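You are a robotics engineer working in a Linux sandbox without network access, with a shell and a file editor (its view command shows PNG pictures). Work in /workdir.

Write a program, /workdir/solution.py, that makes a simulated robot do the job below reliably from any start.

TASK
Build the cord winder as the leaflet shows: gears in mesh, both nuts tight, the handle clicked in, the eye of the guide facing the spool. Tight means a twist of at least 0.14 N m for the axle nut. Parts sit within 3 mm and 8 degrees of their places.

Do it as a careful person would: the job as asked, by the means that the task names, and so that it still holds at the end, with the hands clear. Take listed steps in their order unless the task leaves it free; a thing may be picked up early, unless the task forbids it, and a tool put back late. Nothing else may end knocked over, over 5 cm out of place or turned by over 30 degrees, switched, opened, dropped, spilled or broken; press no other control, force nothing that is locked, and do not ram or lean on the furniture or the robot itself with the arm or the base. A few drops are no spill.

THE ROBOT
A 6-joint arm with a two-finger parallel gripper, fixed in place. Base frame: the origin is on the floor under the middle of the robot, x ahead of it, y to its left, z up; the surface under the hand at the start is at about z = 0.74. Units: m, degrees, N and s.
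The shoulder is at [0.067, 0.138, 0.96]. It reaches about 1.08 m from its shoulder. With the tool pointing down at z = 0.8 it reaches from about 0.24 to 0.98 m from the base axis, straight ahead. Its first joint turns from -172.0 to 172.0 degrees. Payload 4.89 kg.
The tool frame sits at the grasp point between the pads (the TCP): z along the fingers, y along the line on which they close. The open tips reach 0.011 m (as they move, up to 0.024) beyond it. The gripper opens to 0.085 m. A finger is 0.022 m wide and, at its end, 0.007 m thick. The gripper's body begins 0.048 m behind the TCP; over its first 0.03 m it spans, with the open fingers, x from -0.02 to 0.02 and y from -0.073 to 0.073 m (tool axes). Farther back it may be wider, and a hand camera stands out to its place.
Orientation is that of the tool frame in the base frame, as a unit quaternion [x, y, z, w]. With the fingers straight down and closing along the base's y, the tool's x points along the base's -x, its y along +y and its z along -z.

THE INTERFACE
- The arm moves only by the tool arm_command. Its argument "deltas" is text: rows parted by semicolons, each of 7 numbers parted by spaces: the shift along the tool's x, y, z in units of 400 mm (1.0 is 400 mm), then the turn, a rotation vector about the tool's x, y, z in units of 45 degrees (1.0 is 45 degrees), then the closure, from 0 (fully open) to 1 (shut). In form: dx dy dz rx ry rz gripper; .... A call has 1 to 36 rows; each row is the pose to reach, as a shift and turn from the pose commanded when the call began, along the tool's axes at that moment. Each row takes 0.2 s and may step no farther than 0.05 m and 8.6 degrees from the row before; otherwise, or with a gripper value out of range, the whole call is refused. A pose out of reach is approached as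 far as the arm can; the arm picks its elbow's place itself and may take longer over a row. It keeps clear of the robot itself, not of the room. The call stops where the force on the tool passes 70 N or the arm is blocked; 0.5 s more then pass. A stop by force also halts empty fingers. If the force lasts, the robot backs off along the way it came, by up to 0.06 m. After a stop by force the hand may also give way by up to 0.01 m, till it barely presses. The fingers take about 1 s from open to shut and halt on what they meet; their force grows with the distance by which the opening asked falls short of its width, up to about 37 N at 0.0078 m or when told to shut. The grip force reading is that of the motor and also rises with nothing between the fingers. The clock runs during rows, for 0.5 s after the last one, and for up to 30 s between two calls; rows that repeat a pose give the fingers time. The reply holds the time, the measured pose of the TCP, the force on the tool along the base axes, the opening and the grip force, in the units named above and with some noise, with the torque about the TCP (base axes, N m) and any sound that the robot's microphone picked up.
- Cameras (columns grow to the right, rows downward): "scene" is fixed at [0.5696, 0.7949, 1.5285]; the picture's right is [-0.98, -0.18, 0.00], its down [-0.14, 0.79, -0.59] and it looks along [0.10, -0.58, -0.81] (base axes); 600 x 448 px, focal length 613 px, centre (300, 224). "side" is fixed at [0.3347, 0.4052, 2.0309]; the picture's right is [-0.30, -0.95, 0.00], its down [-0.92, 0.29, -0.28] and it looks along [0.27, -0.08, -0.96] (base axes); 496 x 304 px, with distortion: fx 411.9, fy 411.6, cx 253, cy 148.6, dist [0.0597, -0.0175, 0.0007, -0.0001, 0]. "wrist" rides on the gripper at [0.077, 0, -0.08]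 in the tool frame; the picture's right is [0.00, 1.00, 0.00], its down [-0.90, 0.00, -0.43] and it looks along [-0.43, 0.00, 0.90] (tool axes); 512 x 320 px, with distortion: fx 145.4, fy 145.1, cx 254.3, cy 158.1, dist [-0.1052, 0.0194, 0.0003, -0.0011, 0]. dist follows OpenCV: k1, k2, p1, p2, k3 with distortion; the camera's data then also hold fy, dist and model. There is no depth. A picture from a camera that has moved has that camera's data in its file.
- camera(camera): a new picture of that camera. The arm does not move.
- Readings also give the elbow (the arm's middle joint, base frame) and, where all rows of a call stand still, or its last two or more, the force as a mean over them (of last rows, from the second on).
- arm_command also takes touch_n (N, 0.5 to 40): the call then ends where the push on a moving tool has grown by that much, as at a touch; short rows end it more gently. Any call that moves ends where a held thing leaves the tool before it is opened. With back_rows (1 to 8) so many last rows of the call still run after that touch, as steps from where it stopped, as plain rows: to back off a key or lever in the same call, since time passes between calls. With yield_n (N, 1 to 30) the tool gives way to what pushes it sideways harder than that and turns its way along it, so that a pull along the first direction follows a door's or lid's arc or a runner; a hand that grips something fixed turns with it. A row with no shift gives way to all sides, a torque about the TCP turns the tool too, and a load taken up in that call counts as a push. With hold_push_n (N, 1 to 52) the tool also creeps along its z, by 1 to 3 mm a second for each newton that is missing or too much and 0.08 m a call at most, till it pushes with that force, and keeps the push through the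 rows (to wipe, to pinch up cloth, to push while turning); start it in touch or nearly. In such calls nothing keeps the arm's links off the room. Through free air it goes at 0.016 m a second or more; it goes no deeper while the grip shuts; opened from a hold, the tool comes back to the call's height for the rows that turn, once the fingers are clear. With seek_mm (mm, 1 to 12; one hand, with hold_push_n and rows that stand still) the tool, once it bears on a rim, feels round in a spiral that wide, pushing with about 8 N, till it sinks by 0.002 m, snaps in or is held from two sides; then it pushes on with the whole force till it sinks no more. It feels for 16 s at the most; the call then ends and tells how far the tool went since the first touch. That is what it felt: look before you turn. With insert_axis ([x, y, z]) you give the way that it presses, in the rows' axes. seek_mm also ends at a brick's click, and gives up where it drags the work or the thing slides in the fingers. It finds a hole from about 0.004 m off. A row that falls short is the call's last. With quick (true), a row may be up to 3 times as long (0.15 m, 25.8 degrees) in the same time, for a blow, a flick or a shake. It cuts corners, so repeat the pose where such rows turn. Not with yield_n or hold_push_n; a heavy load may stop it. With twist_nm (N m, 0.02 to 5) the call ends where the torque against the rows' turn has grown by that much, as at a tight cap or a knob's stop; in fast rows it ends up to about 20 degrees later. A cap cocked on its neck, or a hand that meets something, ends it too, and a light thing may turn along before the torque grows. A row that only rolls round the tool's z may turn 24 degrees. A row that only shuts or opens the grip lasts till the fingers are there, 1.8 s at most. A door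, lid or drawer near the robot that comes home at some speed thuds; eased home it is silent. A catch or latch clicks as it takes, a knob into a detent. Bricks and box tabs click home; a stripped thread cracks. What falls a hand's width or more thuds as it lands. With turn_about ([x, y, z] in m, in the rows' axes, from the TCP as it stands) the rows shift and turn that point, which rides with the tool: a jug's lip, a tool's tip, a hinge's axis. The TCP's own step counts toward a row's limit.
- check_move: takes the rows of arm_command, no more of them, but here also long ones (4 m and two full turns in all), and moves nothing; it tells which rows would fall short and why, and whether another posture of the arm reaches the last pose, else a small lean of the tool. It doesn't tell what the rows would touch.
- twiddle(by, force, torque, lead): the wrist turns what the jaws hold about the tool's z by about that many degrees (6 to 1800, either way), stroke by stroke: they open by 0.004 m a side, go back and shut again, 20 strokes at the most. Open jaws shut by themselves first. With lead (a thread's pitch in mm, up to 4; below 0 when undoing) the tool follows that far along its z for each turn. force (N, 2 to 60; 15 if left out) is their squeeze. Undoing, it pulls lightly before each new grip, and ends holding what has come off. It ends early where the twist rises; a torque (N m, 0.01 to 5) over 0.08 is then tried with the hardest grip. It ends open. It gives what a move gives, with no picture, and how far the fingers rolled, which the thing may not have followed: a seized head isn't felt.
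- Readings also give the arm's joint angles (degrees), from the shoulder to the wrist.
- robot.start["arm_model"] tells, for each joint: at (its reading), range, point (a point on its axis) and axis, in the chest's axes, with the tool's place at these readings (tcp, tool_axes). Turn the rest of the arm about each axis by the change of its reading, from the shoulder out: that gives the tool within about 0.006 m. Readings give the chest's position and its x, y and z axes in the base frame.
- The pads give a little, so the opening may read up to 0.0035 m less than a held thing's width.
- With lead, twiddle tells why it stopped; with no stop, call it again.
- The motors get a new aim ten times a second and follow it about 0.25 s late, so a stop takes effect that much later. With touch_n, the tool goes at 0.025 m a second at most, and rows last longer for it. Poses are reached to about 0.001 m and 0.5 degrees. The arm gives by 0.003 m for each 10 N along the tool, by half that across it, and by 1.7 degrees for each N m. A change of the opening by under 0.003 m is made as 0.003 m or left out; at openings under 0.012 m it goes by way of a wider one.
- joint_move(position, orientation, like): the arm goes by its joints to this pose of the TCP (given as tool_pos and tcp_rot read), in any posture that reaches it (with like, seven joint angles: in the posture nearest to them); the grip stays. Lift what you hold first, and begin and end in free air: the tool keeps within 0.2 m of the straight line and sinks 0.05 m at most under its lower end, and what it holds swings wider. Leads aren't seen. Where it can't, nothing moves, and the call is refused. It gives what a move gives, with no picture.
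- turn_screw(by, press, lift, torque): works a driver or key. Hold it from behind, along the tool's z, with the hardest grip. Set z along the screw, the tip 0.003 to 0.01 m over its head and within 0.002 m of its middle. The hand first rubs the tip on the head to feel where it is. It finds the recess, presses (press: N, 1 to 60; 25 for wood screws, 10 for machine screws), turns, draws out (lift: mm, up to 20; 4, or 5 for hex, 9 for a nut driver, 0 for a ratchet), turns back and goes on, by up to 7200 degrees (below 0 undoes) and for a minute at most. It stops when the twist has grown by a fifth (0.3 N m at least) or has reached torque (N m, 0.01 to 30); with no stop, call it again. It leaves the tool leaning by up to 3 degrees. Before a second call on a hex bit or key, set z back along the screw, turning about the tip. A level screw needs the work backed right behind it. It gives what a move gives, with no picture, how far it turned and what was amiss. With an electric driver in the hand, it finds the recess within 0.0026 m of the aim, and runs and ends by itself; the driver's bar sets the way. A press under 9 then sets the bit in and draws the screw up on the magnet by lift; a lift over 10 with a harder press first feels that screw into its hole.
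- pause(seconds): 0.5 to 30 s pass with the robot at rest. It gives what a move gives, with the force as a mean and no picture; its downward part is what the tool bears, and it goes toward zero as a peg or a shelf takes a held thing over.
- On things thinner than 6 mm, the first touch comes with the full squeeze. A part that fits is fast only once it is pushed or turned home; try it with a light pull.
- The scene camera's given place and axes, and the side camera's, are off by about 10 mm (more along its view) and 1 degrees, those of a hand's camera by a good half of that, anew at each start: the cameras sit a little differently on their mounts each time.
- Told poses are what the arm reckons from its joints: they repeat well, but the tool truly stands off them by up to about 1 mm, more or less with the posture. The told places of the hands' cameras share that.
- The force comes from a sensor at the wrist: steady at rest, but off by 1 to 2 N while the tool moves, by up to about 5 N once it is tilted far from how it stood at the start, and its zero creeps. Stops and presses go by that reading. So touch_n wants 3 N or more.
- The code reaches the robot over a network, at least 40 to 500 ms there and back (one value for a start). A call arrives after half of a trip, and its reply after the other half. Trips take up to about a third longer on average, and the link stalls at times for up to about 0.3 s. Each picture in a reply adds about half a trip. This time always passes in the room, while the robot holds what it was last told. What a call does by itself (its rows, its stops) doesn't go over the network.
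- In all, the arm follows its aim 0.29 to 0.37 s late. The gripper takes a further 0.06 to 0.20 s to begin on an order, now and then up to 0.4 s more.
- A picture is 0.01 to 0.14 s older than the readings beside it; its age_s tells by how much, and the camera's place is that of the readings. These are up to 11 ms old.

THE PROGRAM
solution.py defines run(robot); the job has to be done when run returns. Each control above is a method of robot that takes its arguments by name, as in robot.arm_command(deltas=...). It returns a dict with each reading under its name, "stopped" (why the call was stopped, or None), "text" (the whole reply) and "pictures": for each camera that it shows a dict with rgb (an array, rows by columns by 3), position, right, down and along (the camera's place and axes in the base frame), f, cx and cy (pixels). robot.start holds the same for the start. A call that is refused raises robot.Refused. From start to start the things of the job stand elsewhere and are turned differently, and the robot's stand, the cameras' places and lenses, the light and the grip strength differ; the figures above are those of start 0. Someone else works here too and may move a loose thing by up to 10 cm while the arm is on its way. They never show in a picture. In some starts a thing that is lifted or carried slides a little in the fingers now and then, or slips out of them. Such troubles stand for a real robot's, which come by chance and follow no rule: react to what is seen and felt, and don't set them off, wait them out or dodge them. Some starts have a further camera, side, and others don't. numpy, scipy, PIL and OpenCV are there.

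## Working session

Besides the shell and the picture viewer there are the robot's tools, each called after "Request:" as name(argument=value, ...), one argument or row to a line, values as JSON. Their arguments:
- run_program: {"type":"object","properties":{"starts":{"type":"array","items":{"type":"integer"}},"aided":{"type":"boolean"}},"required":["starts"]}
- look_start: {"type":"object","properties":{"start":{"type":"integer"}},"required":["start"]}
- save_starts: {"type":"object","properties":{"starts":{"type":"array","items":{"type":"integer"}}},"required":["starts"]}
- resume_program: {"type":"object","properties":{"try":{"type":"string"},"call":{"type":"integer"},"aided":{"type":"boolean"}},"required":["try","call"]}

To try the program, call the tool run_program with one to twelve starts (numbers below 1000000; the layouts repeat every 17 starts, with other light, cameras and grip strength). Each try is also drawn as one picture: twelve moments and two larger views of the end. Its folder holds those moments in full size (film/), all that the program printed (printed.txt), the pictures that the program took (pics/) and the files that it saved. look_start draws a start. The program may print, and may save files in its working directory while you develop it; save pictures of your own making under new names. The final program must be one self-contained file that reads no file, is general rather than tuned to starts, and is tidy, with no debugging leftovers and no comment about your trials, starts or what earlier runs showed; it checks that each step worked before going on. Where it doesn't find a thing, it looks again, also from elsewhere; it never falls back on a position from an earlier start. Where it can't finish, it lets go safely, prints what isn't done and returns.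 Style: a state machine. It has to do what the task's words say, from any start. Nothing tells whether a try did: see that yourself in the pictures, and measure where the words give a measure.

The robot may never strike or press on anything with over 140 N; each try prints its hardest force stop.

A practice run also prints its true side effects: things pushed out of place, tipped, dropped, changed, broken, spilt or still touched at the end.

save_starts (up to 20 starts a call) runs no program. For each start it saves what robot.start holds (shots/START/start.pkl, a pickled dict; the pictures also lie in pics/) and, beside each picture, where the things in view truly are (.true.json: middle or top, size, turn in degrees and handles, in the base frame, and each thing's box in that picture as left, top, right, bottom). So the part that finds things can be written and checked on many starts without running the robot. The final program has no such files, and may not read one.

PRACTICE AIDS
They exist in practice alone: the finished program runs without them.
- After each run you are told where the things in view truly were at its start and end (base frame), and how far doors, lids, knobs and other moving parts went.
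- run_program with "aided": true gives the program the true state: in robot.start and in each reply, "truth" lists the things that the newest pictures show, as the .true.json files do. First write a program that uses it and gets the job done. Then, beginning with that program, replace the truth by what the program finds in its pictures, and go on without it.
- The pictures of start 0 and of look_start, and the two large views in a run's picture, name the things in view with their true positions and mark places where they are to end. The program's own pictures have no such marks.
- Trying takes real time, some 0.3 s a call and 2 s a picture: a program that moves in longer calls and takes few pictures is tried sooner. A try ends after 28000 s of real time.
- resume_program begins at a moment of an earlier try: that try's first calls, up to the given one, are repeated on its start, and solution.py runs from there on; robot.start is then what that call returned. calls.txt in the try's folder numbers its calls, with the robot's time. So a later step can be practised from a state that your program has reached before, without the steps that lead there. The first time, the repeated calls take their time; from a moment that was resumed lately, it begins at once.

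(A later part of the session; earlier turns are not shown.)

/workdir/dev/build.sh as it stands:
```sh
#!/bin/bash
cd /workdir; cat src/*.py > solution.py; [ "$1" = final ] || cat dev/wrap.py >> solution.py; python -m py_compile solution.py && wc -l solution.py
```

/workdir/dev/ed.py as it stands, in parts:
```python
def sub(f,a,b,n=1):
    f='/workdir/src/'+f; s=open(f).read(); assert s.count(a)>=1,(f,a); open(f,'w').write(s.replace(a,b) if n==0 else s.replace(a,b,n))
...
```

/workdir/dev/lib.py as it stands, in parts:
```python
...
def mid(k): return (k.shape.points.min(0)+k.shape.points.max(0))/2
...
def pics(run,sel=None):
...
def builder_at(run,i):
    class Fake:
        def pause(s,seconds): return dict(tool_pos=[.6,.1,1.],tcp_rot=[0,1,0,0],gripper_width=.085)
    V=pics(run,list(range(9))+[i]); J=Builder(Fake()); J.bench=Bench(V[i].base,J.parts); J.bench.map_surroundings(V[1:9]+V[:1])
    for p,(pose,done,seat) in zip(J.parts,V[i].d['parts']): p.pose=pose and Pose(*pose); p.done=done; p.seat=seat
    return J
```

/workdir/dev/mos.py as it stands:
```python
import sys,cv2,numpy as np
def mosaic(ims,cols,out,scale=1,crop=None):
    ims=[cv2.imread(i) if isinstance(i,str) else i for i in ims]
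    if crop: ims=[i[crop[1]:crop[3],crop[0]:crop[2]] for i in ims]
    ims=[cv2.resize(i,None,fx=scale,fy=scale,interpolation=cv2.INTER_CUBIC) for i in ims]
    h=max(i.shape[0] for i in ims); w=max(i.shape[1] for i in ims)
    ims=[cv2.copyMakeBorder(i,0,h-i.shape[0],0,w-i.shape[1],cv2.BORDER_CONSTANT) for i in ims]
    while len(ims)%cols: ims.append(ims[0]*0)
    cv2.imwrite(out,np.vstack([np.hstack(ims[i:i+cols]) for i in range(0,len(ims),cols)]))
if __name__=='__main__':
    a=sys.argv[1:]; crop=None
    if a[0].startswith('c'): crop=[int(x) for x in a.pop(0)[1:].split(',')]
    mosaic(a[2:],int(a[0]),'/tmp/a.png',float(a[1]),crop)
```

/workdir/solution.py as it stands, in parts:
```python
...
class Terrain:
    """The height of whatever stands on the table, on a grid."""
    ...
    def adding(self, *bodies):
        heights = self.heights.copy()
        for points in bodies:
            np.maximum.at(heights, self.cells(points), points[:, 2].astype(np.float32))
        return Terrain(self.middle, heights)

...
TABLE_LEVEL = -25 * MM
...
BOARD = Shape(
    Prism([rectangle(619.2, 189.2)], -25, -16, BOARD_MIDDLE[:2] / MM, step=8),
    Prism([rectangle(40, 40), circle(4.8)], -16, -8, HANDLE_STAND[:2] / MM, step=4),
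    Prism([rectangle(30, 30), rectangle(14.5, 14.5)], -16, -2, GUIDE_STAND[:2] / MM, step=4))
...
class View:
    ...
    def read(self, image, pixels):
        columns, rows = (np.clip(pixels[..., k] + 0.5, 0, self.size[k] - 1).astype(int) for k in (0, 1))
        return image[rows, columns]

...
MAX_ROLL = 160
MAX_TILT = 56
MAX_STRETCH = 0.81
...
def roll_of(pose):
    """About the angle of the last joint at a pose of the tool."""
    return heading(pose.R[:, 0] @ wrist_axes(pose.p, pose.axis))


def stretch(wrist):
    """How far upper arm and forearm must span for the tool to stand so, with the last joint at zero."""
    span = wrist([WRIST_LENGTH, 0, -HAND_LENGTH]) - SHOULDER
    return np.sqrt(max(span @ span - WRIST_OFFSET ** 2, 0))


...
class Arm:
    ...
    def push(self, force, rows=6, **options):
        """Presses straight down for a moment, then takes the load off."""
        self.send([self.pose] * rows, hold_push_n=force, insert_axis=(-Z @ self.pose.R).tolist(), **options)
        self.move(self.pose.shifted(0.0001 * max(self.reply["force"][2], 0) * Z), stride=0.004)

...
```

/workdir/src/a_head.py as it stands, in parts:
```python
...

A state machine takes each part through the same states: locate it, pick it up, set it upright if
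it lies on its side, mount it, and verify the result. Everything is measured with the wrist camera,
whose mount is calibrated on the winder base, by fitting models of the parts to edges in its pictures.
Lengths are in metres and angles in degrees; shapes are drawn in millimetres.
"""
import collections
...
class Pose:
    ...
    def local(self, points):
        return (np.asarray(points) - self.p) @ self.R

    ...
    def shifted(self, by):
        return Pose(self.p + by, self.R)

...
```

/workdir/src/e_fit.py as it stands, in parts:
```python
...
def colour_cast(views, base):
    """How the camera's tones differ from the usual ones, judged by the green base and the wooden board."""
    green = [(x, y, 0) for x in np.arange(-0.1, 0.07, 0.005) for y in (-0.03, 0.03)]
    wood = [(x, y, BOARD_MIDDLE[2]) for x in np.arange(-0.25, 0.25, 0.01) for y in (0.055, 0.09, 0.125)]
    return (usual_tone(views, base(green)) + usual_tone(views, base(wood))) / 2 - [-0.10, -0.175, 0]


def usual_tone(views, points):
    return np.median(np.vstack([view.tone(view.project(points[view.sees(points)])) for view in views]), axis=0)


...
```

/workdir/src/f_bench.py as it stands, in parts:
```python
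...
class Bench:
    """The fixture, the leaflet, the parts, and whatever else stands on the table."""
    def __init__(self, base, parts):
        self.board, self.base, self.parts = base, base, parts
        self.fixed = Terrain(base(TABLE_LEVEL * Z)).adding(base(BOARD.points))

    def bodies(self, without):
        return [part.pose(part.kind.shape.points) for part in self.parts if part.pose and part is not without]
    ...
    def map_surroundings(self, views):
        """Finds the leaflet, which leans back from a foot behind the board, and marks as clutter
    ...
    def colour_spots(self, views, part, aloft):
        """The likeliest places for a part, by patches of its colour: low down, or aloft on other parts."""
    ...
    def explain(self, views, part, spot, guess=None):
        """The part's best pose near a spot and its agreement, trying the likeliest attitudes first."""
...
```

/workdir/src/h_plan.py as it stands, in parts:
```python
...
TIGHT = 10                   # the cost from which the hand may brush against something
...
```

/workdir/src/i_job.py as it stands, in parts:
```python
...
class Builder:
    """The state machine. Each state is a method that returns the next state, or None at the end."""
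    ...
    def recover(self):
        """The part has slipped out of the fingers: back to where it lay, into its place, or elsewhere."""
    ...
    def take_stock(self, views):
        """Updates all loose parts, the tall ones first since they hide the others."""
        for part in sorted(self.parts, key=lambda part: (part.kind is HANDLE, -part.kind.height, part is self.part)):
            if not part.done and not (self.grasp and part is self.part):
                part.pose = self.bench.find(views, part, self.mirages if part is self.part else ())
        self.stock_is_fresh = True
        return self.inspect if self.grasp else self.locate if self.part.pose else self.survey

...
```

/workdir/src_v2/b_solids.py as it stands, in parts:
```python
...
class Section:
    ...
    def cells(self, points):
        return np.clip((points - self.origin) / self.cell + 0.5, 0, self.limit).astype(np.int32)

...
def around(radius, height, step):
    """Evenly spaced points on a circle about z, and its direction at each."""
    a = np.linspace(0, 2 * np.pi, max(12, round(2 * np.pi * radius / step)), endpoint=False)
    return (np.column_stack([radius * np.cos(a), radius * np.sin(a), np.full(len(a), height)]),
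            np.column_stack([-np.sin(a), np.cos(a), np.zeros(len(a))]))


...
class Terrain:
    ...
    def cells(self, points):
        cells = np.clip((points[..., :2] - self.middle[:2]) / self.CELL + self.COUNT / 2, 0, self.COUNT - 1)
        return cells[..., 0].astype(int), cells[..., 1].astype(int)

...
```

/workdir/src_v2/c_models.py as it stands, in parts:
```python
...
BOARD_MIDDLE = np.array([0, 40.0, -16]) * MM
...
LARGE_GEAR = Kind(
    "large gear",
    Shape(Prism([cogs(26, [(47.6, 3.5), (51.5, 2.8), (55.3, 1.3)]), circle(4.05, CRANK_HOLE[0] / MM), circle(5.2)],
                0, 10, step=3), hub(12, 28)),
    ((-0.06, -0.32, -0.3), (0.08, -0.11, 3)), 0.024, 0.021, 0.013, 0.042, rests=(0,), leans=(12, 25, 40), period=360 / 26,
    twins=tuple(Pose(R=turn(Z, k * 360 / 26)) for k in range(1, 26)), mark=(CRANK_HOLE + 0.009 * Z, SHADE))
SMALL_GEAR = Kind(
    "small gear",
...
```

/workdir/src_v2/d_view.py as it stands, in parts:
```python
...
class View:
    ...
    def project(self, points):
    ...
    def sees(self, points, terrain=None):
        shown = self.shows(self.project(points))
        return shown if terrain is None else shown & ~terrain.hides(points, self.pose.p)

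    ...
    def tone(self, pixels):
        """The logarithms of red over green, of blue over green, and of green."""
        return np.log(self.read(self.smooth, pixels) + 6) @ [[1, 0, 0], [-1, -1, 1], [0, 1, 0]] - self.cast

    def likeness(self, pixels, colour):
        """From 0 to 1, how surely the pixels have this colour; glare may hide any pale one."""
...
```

```bash
cd /workdir; cat dev/lib.py; cat dev/heldlib.py; cat dev/ed.py
```

```text
import glob,sys,pickle,os
sys.path.insert(0,'/workdir/dev')
from mos import mosaic
for _f in sorted(glob.glob('/workdir/src/*.py')):
    exec(compile(open(_f).read(),_f,'exec'))
np.set_printoptions(precision=2,suppress=True,linewidth=200)
def draw(v,P,sc=3,col=(255,0,255),im=None):
    im=cv2.resize(v.rgb[:,:,::-1],None,fx=sc,fy=sc,interpolation=cv2.INTER_CUBIC) if im is None else im
    for u in (v.project(P)+.5)*sc-.5:
        if abs(u).max()<1e4: cv2.circle(im,tuple(np.round(u*16).astype(int)),8,col,-1,cv2.LINE_AA,4)
    return im
def tile(v,shape,pose,N=300,pad=8):
    P=pose(shape.edges(pose.local(v.pose.p))[0]); u=v.project(P); c=(u.min(0)+u.max(0))/2; h=np.ptp(u,axis=0).max()/2+pad; s=N/2/h
    A=np.array([[s,0,N/2-s*c[0]],[0,s,N/2-s*c[1]]]); im=cv2.warpAffine(v.rgb[:,:,::-1],A,(N,N),flags=cv2.INTER_CUBIC)
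    for q in u*s+A[:,2]: cv2.circle(im,tuple(np.round(q*16).astype(int)),6,(255,0,255),-1,cv2.LINE_AA,4)
    return im
def load(s):
    return pickle.load(open(glob.glob(f'/workdir/runs/00[789]_start{s}/log.pkl')[0],'rb'))
cv2.setNumThreads(1)
def tool_of(l): return Pose(l[2]['tool_pos'],Rotation.from_quat(l[2]['tcp_rot']).as_matrix())
def views_of(s,L=None):
    L=L or load(s); c=pickle.load(open('/workdir/dev/cal008.pkl' if s>33 else '/workdir/dev/cal007.pkl','rb'))[s]; base,m=Pose(*c[:2]),Pose(*c[2:])
    V=[]
    for l in L:
        v=View(l[1],tool_of(l),l[2]['gripper_width'],m,np.zeros(3)); v.name=l[0]; v.truth=l[3]; v.rgb=np.asarray(l[1]['rgb'],np.uint8)
        V.append(v)
    P=base(np.array([[x,y,0] for x in np.arange(-.1,.07,.005) for y in (-.03,.03)])); Q=base(np.array([[x,y,-.016] for x in np.arange(-.25,.25,.01) for y in (.055,.09,.125)]))
    cast=np.mean([np.median(np.vstack([v.tone(v.project(p[v.sees(p)])) for v in V[1:7]]),0) for p in (P,Q)],0)-[-.10,-.175,0]
    for v in V: v.cast=cast; v.masks={}
    return V,base,m
KD={'large gear':LARGE_GEAR,'small gear':SMALL_GEAR,'cord spool':SPOOL,'axle nut':NUT,'crank handle':HANDLE,'cord guide':GUIDE}; SH={k:v.shape for k,v in KD.items()}
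def mid(k): return (k.shape.points.min(0)+k.shape.points.max(0))/2
def close_pairs(V):
    C=[v for v in V if v.name.startswith('close')]
    for a,b in zip(C[::2],C[1::2]):
        n=a.name[6:]; c=[t for t in b.truth if t['name']==n]
        if c: yield n,[a,b],min(c,key=lambda t:np.linalg.norm((t['centre']-b.tool.p)[:2]))
def pics(run,sel=None):
    out=[]; f=open(f'/workdir/runs/{run}/pics.pkl','rb'); D=[]
    while True:
        try: D.append(pickle.load(f))
        except EOFError: break
    last=D[-1]
    for i,d in enumerate(D):
        if sel is not None and i not in sel: out.append(None); continue
        v=View(d['picture'],Pose(*d['tool']),d['opening'],Pose(*last['mount']),last['cast']); v.d=d; v.truth=d['truth']; v.rgb=np.asarray(d['picture']['rgb'],np.uint8); v.base=Pose(*last['base']) if last['base'] else None
        out.append(v)
    return out
def builder_at(run,i):
    class Fake:
        def pause(s,seconds): return dict(tool_pos=[.6,.1,1.],tcp_rot=[0,1,0,0],gripper_width=.085)
    V=pics(run,list(range(9))+[i]); J=Builder(Fake()); J.bench=Bench(V[i].base,J.parts); J.bench.map_surroundings(V[1:9]+V[:1])
    for p,(pose,done,seat) in zip(J.parts,V[i].d['parts']): p.pose=pose and Pose(*pose); p.done=done; p.seat=seat
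    return J
from lib import *
NM={'large gear':'large gear','small gear':'small gear','spool':'cord spool','nut on the short axle':'axle nut','nut on the long axle':'axle nut','handle':'crank handle','guide':'cord guide'}
def holds_():
    for f in sorted(glob.glob('/workdir/dev/held/*.pkl')):
        yield os.path.basename(f)[:3],pickle.load(open(f,'rb'))
def vw(d):
    v=View(d['picture'],Pose(*d['tool']),d['opening'],Pose(*d['mount']),d['cast']); v.rgb=np.asarray(d['picture']['rgb'],np.uint8); return v
def true(d,pose):
    n=NM[d['part']]; k=KD[n]; c=pose(mid(k)); T=[t for t in d['truth'] if t['name']==n]
    if not T: return None,None
    t=min(T,key=lambda t:np.linalg.norm(t['centre']-c)); return (t['centre']-c)*1e3,t
def sub(f,a,b,n=1):
    f='/workdir/src/'+f; s=open(f).read(); assert s.count(a)>=1,(f,a); open(f,'w').write(s.replace(a,b) if n==0 else s.replace(a,b,n))
def between(f,a,b,new):
    f='/workdir/src/'+f; s=open(f).read(); i=s.index(a); j=s.index(b,i+1) if b else len(s); open(f,'w').write(s[:i]+new+s[j:])
```

View /workdir/runs/014_start78/pics/008_wrist.png

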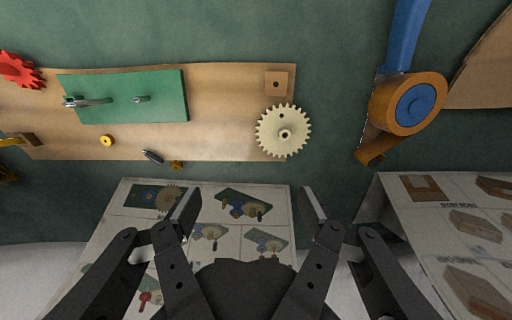

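```bash
cd /workdir/dev; export OMP_NUM_THREADS=1 OPENBLAS_NUM_THREADS=1; cat > t78.py <<'E'
from lib import *
J=builder_at('014_start78',9)
V=pics('014_start78',list(range(21)))
p=J.parts[0]; p.pose=None
views=V[1:9]+V[:1]
t=[t for t in V[1].truth if t['name']=='large gear'][0]; print(t['centre'], V[1].cast)
c=np.array(t['centre']); 
ring=c+around(.035,-0.004,.005)[0]
for v in V:
    s=v.sees(ring)
    if s.sum()>10: print(v.d['state'], np.median(v.tone(v.project(ring[s])),0), v.likeness(v.project(ring[s]),LARGE_GEAR.colour).mean())
for s in J.bench.colour_spots(views,p,False): print(J.bench.base.local(s)*1e3, J.bench.explain(views,p,s)[1])
print(J.bench.explain(views,p,c)[1], J.bench.clutter[J.bench.fixed.cells(c)])
E
python t78.py
```

```text
[0.813, 0.545, 0.763] [-0.03 -0.08  4.78]
calibrate [ 0.09 -0.17  0.38] 0.24866310160427807
calibrate [ 0.1  -0.16  0.38] 0.2336007130124777
calibrate [ 0.1  -0.17  0.32] 0.1958110516934046
calibrate [ 0.1  -0.17  0.38] 0.20477408354646204
calibrate [ 0.1  -0.17  0.34] 0.24331550802139043
calibrate [ 0.1  -0.18  0.26] 0.20267379679144384
calibrate [ 0.1  -0.18  0.36] 0.18823529411764706
survey [ 0.1  -0.16  0.28] 0.2066844919786096
survey [ 0.1  -0.18  0.2 ] 0.17620320855614977
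survey [ 0.1  -0.18  0.31] 0.2158645276292335
survey [ 0.1  -0.17  0.34] 0.2019607843137255
survey [ 0.1  -0.17  0.24] 0.20351935646053296
survey [ 0.1  -0.16  0.29] 0.20811051693404634
survey [ 0.08 -0.13  0.43] 0.416488413547237
survey [ 0.1  -0.17  0.33] 0.21889483065953652
survey [ 0.1  -0.18  0.31] 0.15704099821746884Traceback (most recent call last):
  File "/workdir/dev/t78.py", line 10, in <module>
    s=v.sees(ring)
      ^^^^^^
AttributeError: 'NoneType' object has no attribute 'sees'
```

```bash
cd /workdir/dev; export OMP_NUM_THREADS=1 OPENBLAS_NUM_THREADS=1; cat > t_tone.py <<'E'
from lib import *
seen=set()
for f in sorted(glob.glob('/workdir/runs/*/pics.pkl'))[::-1]:
    run=f.split('/')[-2]; st=run.split('start')[1]
    if st in seen or 'from' in run: continue
    try: V=pics(run,list(range(9)))[:9]
    except Exception as e: continue
    if len(V)<9 or V[1].base is None: continue
    seen.add(st); out=f'{run:14s} cast{V[1].cast}'
    base=V[1].base
    wood=base([(x, y, BOARD_MIDDLE[2]) for x in np.arange(-0.25, 0.25, 0.01) for y in (0.055, 0.09, 0.125)])
    out+=f' wood{usual_tone(V[1:],wood)}'
    T=[t for v in V[1:] for t in v.truth if t['name']=='large gear']
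    if T:
        c=np.array(T[0]['centre']); ring=c+around(.035,-0.004,.005)[0]
        out+=f' LG{usual_tone(V[1:],ring)}'
    print(out)
E
python t_tone.py
```

```text
014_start84    cast[-0.02 -0.05  5.13] wood[ 0.14 -0.17  0.05] LG[ 0.07 -0.19  0.34]
014_start82    cast[0.01 0.03 5.26] wood[ 0.11 -0.21  0.02] LG[ 0.01 -0.18  0.28]
014_start81    cast[ 0.06 -0.03  5.12] wood[ 0.13 -0.23  0.06] LG[ 0.01 -0.18  0.26]
014_start78    cast[-0.03 -0.08  4.78] wood[ 0.19 -0.18  0.03] LG[ 0.1  -0.17  0.34]
014_start77    cast[-0.03  0.04  5.16] wood[ 0.16 -0.2   0.02] LG[ 0.05 -0.18  0.36]
014_start75    cast[-0.    0.03  5.13] wood[ 0.11 -0.21  0.04] LG[ 0.02 -0.15  0.27]
014_start74    cast[0.02 0.03 5.09] wood[ 0.13 -0.22  0.  ] LG[ 0.02 -0.19  0.27]
014_start71    cast[ 0.1  -0.08  5.22] wood[ 0.13 -0.22 -0.01] LG[-0.02 -0.16  0.26]
014_start70    cast[-0.01  0.04  5.16] wood[ 0.12 -0.22  0.02] LG[ 0.01 -0.19  0.28]
014_start69    cast[ 0.   -0.04  4.96] wood[ 0.16 -0.21 -0.03] LG[ 0.03 -0.18  0.42]
014_start68    cast[-0.   -0.04  5.09] wood[ 0.15 -0.21 -0.01] LG[ 0.02 -0.16  0.38]
014_start60    cast[-0.07  0.01  5.08] wood[ 0.18 -0.18  0.  ] LG[ 0.09 -0.19  0.31]
013_start66    cast[ 0.01 -0.04  4.8 ] wood[ 0.18 -0.21 -0.1 ] LG[ 0.05 -0.17  0.37]
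013_start63    cast[ 0.01 -0.08  4.78] wood[ 0.16 -0.19 -0.  ] LG[ 0.06 -0.18  0.27]
013_start59    cast[-0.    0.01  5.28] wood[ 0.13 -0.2   0.03] LG[ 0.01 -0.16  0.28]
013_start57    cast[-0.07 -0.03  4.86] wood[ 0.21 -0.22  0.01] LG[ 0.08 -0.15  0.41]
013_start56    cast[-0.06  0.04  5.12] wood[ 0.14 -0.19  0.04] LG[ 0.06 -0.2   0.26]
013_start55    cast[0.   0.03 5.09] wood[ 0.12 -0.22  0.04] LG[ 0.01 -0.19  0.31]
012_start62    cast[-0.06 -0.03  4.99] wood[ 0.18 -0.18  0.01] LG[ 0.08 -0.18  0.18]
012_start61    cast[-0.01 -0.03  5.02] wood[ 0.16 -0.23 -0.02] LG[ 0.04 -0.17  0.25]
012_start52    cast[-0.04  0.    5.17] wood[ 0.13 -0.2   0.03] LG[ 0.03 -0.18  0.33]
011_start65    cast[0.03 0.03 5.18] wood[ 0.12 -0.22  0.05] LG[ 0.01 -0.19  0.31]
011_start58    cast[ 0.04 -0.    5.2 ] wood[ 0.12 -0.2   0.07] LG[ 0.02 -0.18  0.28]
011_start3     cast[ 0.01 -0.09  5.19] wood[ 0.16 -0.22 -0.04] LG[ 0.03 -0.16  0.33]
010_start5     cast[-0.05  0.01  5.14] wood[ 0.15 -0.17  0.02] LG[ 0.07 -0.19  0.39]
010_start2     cast[-0.    0.01  4.96] wood[ 0.14 -0.21  0.02] LG[ 0.04 -0.2   0.31]
010_start0     cast[-0.03  0.05  5.08] wood[ 0.13 -0.22  0.  ] LG[ 0.01 -0.2   0.26]
```

```bash
cd /workdir/dev; export OMP_NUM_THREADS=1 OPENBLAS_NUM_THREADS=1; python - <<'E'
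from ed import *
sub('e_fit.py',"    return (usual_tone(views, base(green)) + usual_tone(views, base(wood))) / 2 - [-0.10, -0.175, 0]",
"    share = np.array([0.15, 0.5, 0.5])  # the green's red varies much with the exposure\n    return share * usual_tone(views, base(green)) + (1 - share) * usual_tone(views, base(wood)) - [0.065, -0.175, 0]")
sub('c_models.py',"""    ((-0.06, -0.32, -0.3), (0.08, -0.11, 3)), 0.024, 0.021, 0.013, 0.042, rests=(0,), leans=(12, 25, 40), period=360 / 26,
""","""    ((-0.06, -0.32, -0.3), (0.08, -0.11, 3)), 0.024, 0.021, 0.013, 0.042, rests=(0,), leans=(12, 25, 40),
    period=360 / 26,
""")
E
cat > t_stock.py <<'E'
from lib import *
import time
NM={'large gear':'large gear','small gear':'small gear','spool':'cord spool','nut on the short axle':'axle nut','nut on the long axle':'axle nut','handle':'crank handle','guide':'cord guide'}
new=int(sys.argv[1]); seen=set()
class Fake:
    def pause(s,seconds): return dict(tool_pos=[.6,.1,1.],tcp_rot=[0,1,0,0],gripper_width=.085)
for f in sorted(glob.glob('/workdir/runs/%s/pics.pkl'%(sys.argv[2] if len(sys.argv)>2 else '*')))[::-1]:
    run=f.split('/')[-2]; st=run.split('start')[1]
    if st in seen or 'from' in run: continue
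    try: V=pics(run,list(range(9)))[:9]
    except Exception as e: continue
    if len(V)<9 or V[1].base is None: continue
    seen.add(st); base=V[1].base; t0=time.process_time()
    if new:
        for v in V: v.cast=np.zeros(3)
        c=colour_cast(V[1:],base)
        for v in V: v.cast=c; v.masks={}
    J=Builder(Fake()); J.bench=Bench(base,J.parts); views=V[1:]+V[:1]; J.bench.map_surroundings(views); J.take_stock(views)
    T=[t for v in V[1:] for t in v.truth]; out=f'{run:13s}'
    for p in J.parts:
        if p.pose is None: out+='  NONE'; continue
        c=p.pose(mid(p.kind)); out+=f" {min([np.linalg.norm(t['centre']-c) for t in T if t['name']==NM[p.name]]+[.999])*1e3:5.1f}"
    print(out,f'cpu{time.process_time()-t0:.0f}',flush=True)
E
(python t_stock.py 0 > s0.txt 2>&1 &) ; timeout 570 python t_stock.py 1 > s1.txt 2>&1; paste s0.txt s1.txt
```

```text
014_start84     1.2   1.9   0.8   1.4   1.7   1.6   2.1 cpu17	014_start84     1.2   1.9   0.8   1.4   1.7   1.6   2.1 cpu17
014_start82     1.5   1.5   1.1   1.8   1.8   1.6   2.5 cpu14	014_start82     1.5   1.5   1.1   1.8   1.8   1.6   2.5 cpu13
014_start81     1.3   1.4   0.9   0.8   0.7   1.7   2.0 cpu14	014_start81     1.3   1.4   0.9   0.8   0.7   1.7   2.0 cpu14
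014_start78    NONE   1.3   1.0   1.0 410.7   9.4   3.1 cpu22	014_start78     0.7   1.3   1.0   1.0 417.2   9.4   3.1 cpu19
014_start77     0.7   0.8   0.5   0.3   0.7   1.2   0.9 cpu15	014_start77     0.7   0.8   0.5   0.3   0.7   8.9   0.9 cpu15
014_start75     0.2   1.2   0.6   0.4   0.6   0.8   0.2 cpu14	014_start75     0.2   1.2   0.6   0.4   0.6   0.8   0.2 cpu14
014_start74     1.8   1.7   1.7   1.4   1.6   2.6   1.5 cpu14	014_start74     1.8   1.7   1.7   1.4   1.6   2.6   1.5 cpu14
014_start71     0.9   0.7   0.4   0.3   1.8   1.0   0.5 cpu16	014_start71     0.9   0.7   0.4   0.3   1.8   1.0   0.5 cpu16
014_start70     1.9   1.8   1.5   1.5   1.7   2.3   2.1 cpu18	014_start70     1.9   1.8   1.5   1.5   1.7   2.3   2.1 cpu18
014_start69     1.1   2.4   0.9   1.0   0.8   0.7   2.5 cpu18	014_start69     1.1   2.4   0.9   0.8   1.0   0.7   2.5 cpu18
014_start68     1.1   2.7   1.2   1.3   1.4   1.5   1.6 cpu14	014_start68     1.1   2.7   1.2   1.3   1.4   1.7   1.6 cpu15
014_start60     2.0   2.3   1.8   1.9   2.1   2.3   1.8 cpu24	014_start60     2.0   2.3   1.8   1.9   2.1   9.4   1.8 cpu17
013_start66     1.3   2.0   0.6   2.7   1.2   1.1   1.5 cpu18	013_start66     1.3   2.0   0.6   2.7   1.2   1.1   1.5 cpu18
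013_start63     0.5   1.8   0.3   0.8   0.8   1.1   0.9 cpu23	013_start63     0.5   1.8   0.2   0.8   0.8   1.4   0.9 cpu23
013_start59     2.5   2.3   1.8   1.8   2.8   8.6  23.2 cpu27	013_start59     2.5   2.3   1.8   1.8   2.8   8.6  23.2 cpu28
013_start57     1.2   1.6   1.7   1.8   2.0   7.1   1.8 cpu14	013_start57     1.4   1.6   1.7   1.8   2.0   1.7   1.8 cpu14
013_start56     0.8   1.2   0.3   0.8   0.3   1.6   1.5 cpu19	013_start56     0.8   1.2   0.3   0.8   0.3   1.6   1.5 cpu19
013_start55     0.8   1.2   1.4   1.2   5.7   6.1   1.0 cpu20	013_start55     0.8   1.2   1.4   1.2   1.0   6.1   1.0 cpu20
012_start62     1.0   1.1   1.6   1.1   0.7   1.1   1.2 cpu21	012_start62     1.0   1.1   1.5   1.1   0.7   1.1   1.2 cpu15
012_start61     0.8   1.1   0.7   0.7   0.7   9.5   1.1 cpu17	012_start61     0.8   1.1   0.7   0.7   0.7   6.5   1.1 cpu21
012_start52     1.5   2.3   0.9   0.6   0.7   0.6   1.5 cpu16	012_start52     1.5   2.3   0.9   0.6   0.7   0.6   1.5 cpu17
011_start65     2.0   1.8   1.6   1.5   2.7   2.3   2.2 cpu16	011_start65     2.0   1.8   1.6   1.5   2.7   2.3   2.2 cpu17
011_start58     2.0   3.2   2.4   1.8   2.1   2.8   3.2 cpu18	011_start58     2.0   3.2   1.9   1.8   2.1   2.7   3.2 cpu18
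011_start3      0.9   1.3   0.7   1.4   0.6   1.4   1.4 cpu17	011_start3      0.9   1.3   0.7   1.4   0.6   1.4   1.4 cpu19
010_start5      0.8   1.1   1.4   0.5   1.1   1.8   1.3 cpu22	010_start5      0.8   1.1   1.1   0.5   1.1   1.9   1.3 cpu23
010_start2      1.1   1.2   0.5   0.9   1.4   1.4   2.2 cpu20	010_start2      1.1   1.2   0.5   0.9   1.4   1.4   2.2 cpu19
	010_start0      0.7   1.0   0.6   0.3   1.4   0.9   1.1 cpu15
```

```bash
cd /workdir; python -m pyflakes --version; python -m pycodestyle --version; dev/build.sh final; awk 'length>120{print FILENAME": "FNR": "length": "$0}' src/*.py; python - <<'E'
import ast,re,collections
s=open('/workdir/solution.py').read(); t=ast.parse(s)
names=set()
for n in ast.walk(t):
    if isinstance(n,(ast.FunctionDef,ast.ClassDef)): names.add(n.name)
    if isinstance(n,ast.Name) and isinstance(n.ctx,ast.Store): names.add(n.id)
    if isinstance(n,ast.Attribute) and isinstance(n.ctx,ast.Store): names.add(n.attr)
    if isinstance(n,ast.arg): names.add(n.arg)
loads=collections.Counter()
for n in ast.walk(t):
    if isinstance(n,ast.Name) and isinstance(n.ctx,ast.Load): loads[n.id]+=1
    if isinstance(n,ast.Attribute) and isinstance(n.ctx,ast.Load): loads[n.attr]+=1
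print([n for n in names if not loads[n]])
for f in ast.walk(t):
    if isinstance(f,ast.FunctionDef):
        st={n.id for n in ast.walk(f) if isinstance(n,ast.Name) and isinstance(n.ctx,ast.Store)}|{a.arg for a in f.args.args}
        ld={n.id for n in ast.walk(f) if isinstance(n,ast.Name) and isinstance(n.ctx,ast.Load)}
        u=st-ld-{'_','self'}
        if u: print(f.name,u)
print([m.start() for m in re.finditer(r'\n\n\n\n',s)])
E
```

```text
1667 solution.py
src/h_plan.py: 47: 121:         if abs(roll_of(tool)) > MAX_ROLL or tool.tilt < 180 - MAX_TILT or stretch(wrist.shifted(0.06 * Z)) > MAX_STRETCH:
src/h_plan.py: 87: 122:         return [tool for cost, roll, tool in sorted(best, key=lambda o: abs(o[1] - roll_of(present))) if cost < 3 * TIGHT]
['__init__', '_', '__call__', '__matmul__']
edges {'eye'}
[]
python3.13: No module named pyflakes
python3.13: No module named pycodestyle
```

```bash
cd /workdir/dev; grep -n "self.leaflet\|self.clutter = " ../src/f_bench.py; grep -n -A8 "def press" ../src/i_job.py; grep -n -A7 "def colour_cast" ../src/e_fit.py; awk 'length>120{print FILENAME": "FNR": "length}' ../src/*.py
```

```text
91:            self.leaflet = self.footprint(leaflet(np.c_[sheet, np.zeros(len(sheet))]))
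94:        self.clutter = self.footprint(grid[covered > 0], 0.012)
126:        merit = (inner - outer) * np.where(self.clutter[cells], 0.3, 1) * ~self.leaflet[cells]
148:        ground = Terrain(terrain.middle, cv2.erode(terrain.heights + self.leaflet, disc(1)))
258:    def press(self):
259-        """Presses on the handle with the closed fingertips, harder each time, until it clicks in."""
260-        for force in (25, 38, 52):
261-            if not self.arm.heard_snap:
262-                self.arm.push(force, rows=10)
263-        self.arm.move(self.arm.pose.shifted(0.015 * Z))
264-        self.part.fastened = self.arm.heard_snap or self.visits[self.part, self.press] > 2
265-        return self.gauge if self.part.fastened else self.verify
266-
160:def colour_cast(views, base):
161-    """How the camera's tones differ from the usual ones, judged by the green base and the wooden board."""
162-    green = [(x, y, 0) for x in np.arange(-0.1, 0.07, 0.005) for y in (-0.03, 0.03)]
163-    wood = [(x, y, BOARD_MIDDLE[2]) for x in np.arange(-0.25, 0.25, 0.01) for y in (0.055, 0.09, 0.125)]
164-    share = np.array([0.15, 0.5, 0.5])  # the green's red varies much with the exposure
165-    return share * usual_tone(views, base(green)) + (1 - share) * usual_tone(views, base(wood)) - [0.065, -0.175, 0]
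166-
167-
../src/h_plan.py: 47: 121
../src/h_plan.py: 87: 122
```

```bash
cd /workdir/dev; python - <<'E'
from ed import *
sub('f_bench.py',"""        self.fixed = Terrain(base(TABLE_LEVEL * Z)).adding(base(BOARD.points))
""","""        self.fixed = Terrain(base(TABLE_LEVEL * Z)).adding(base(BOARD.points))
        self.leaflet = self.clutter = np.zeros(self.fixed.heights.shape, bool)  # the cells that they cover
""")
sub('i_job.py',"""            if not self.arm.heard_snap:
                self.arm.push(force, rows=10)
""","""            self.arm.push(force, rows=10)
            if self.arm.heard_snap:
                break
""")
sub('h_plan.py',"""        if abs(roll_of(tool)) > MAX_ROLL or tool.tilt < 180 - MAX_TILT or stretch(wrist.shifted(0.06 * Z)) > MAX_STRETCH:
""","""        too_far = stretch(wrist.shifted(0.06 * Z)) > MAX_STRETCH
        if too_far or abs(roll_of(tool)) > MAX_ROLL or tool.tilt < 180 - MAX_TILT:
""")
sub('h_plan.py',"""        return [tool for cost, roll, tool in sorted(best, key=lambda o: abs(o[1] - roll_of(present))) if cost < 3 * TIGHT]
""","""        nearest_first = sorted(best, key=lambda option: abs(option[1] - roll_of(present)))
        return [tool for cost, _, tool in nearest_first if cost < 3 * TIGHT]
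""")
sub('a_head.py',"""A state machine takes each part through the same states: locate it, pick it up, set it upright if
it lies on its side, mount it, and verify the result. Everything is measured with the wrist camera,
whose mount is calibrated on the winder base, by fitting models of the parts to edges in its pictures.
Lengths are in metres and angles in degrees; shapes are drawn in millimetres.
""","""A state machine (Builder, at the end of this file) takes the parts in the leaflet's order:

    calibrate > locate > pick > inspect > insert > verify > gauge > advance, then the next part

A nut goes on from gauge to tighten, the handle to press, and both are gauged again. A part that cannot
be mounted as it is held goes through set_down, one that is not found through survey, and one that
slips out of the fingers through recover.

Places are measured with the wrist camera, whose mount is calibrated on the winder base, by fitting
models of the parts to edges in its pictures. Heights are checked by touch, the nuts by their torque
and the handle by its click. Lengths are in metres and angles in degrees; shapes are drawn in millimetres.
""")
E
cd /workdir; dev/build.sh final; awk 'length>120' solution.py; tail -5 solution.py; cat runs/014_start70/printed.txt
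```

```text
1678 solution.py


def run(robot):
    cv2.setNumThreads(1)
    Builder(robot).run()
The large gear is in place.
The small gear is in place.
The spool is in place.
The nut on the short axle is in place.
The nut on the long axle is in place.
The handle is in place.
The guide is in place.
The cord winder is built.
```

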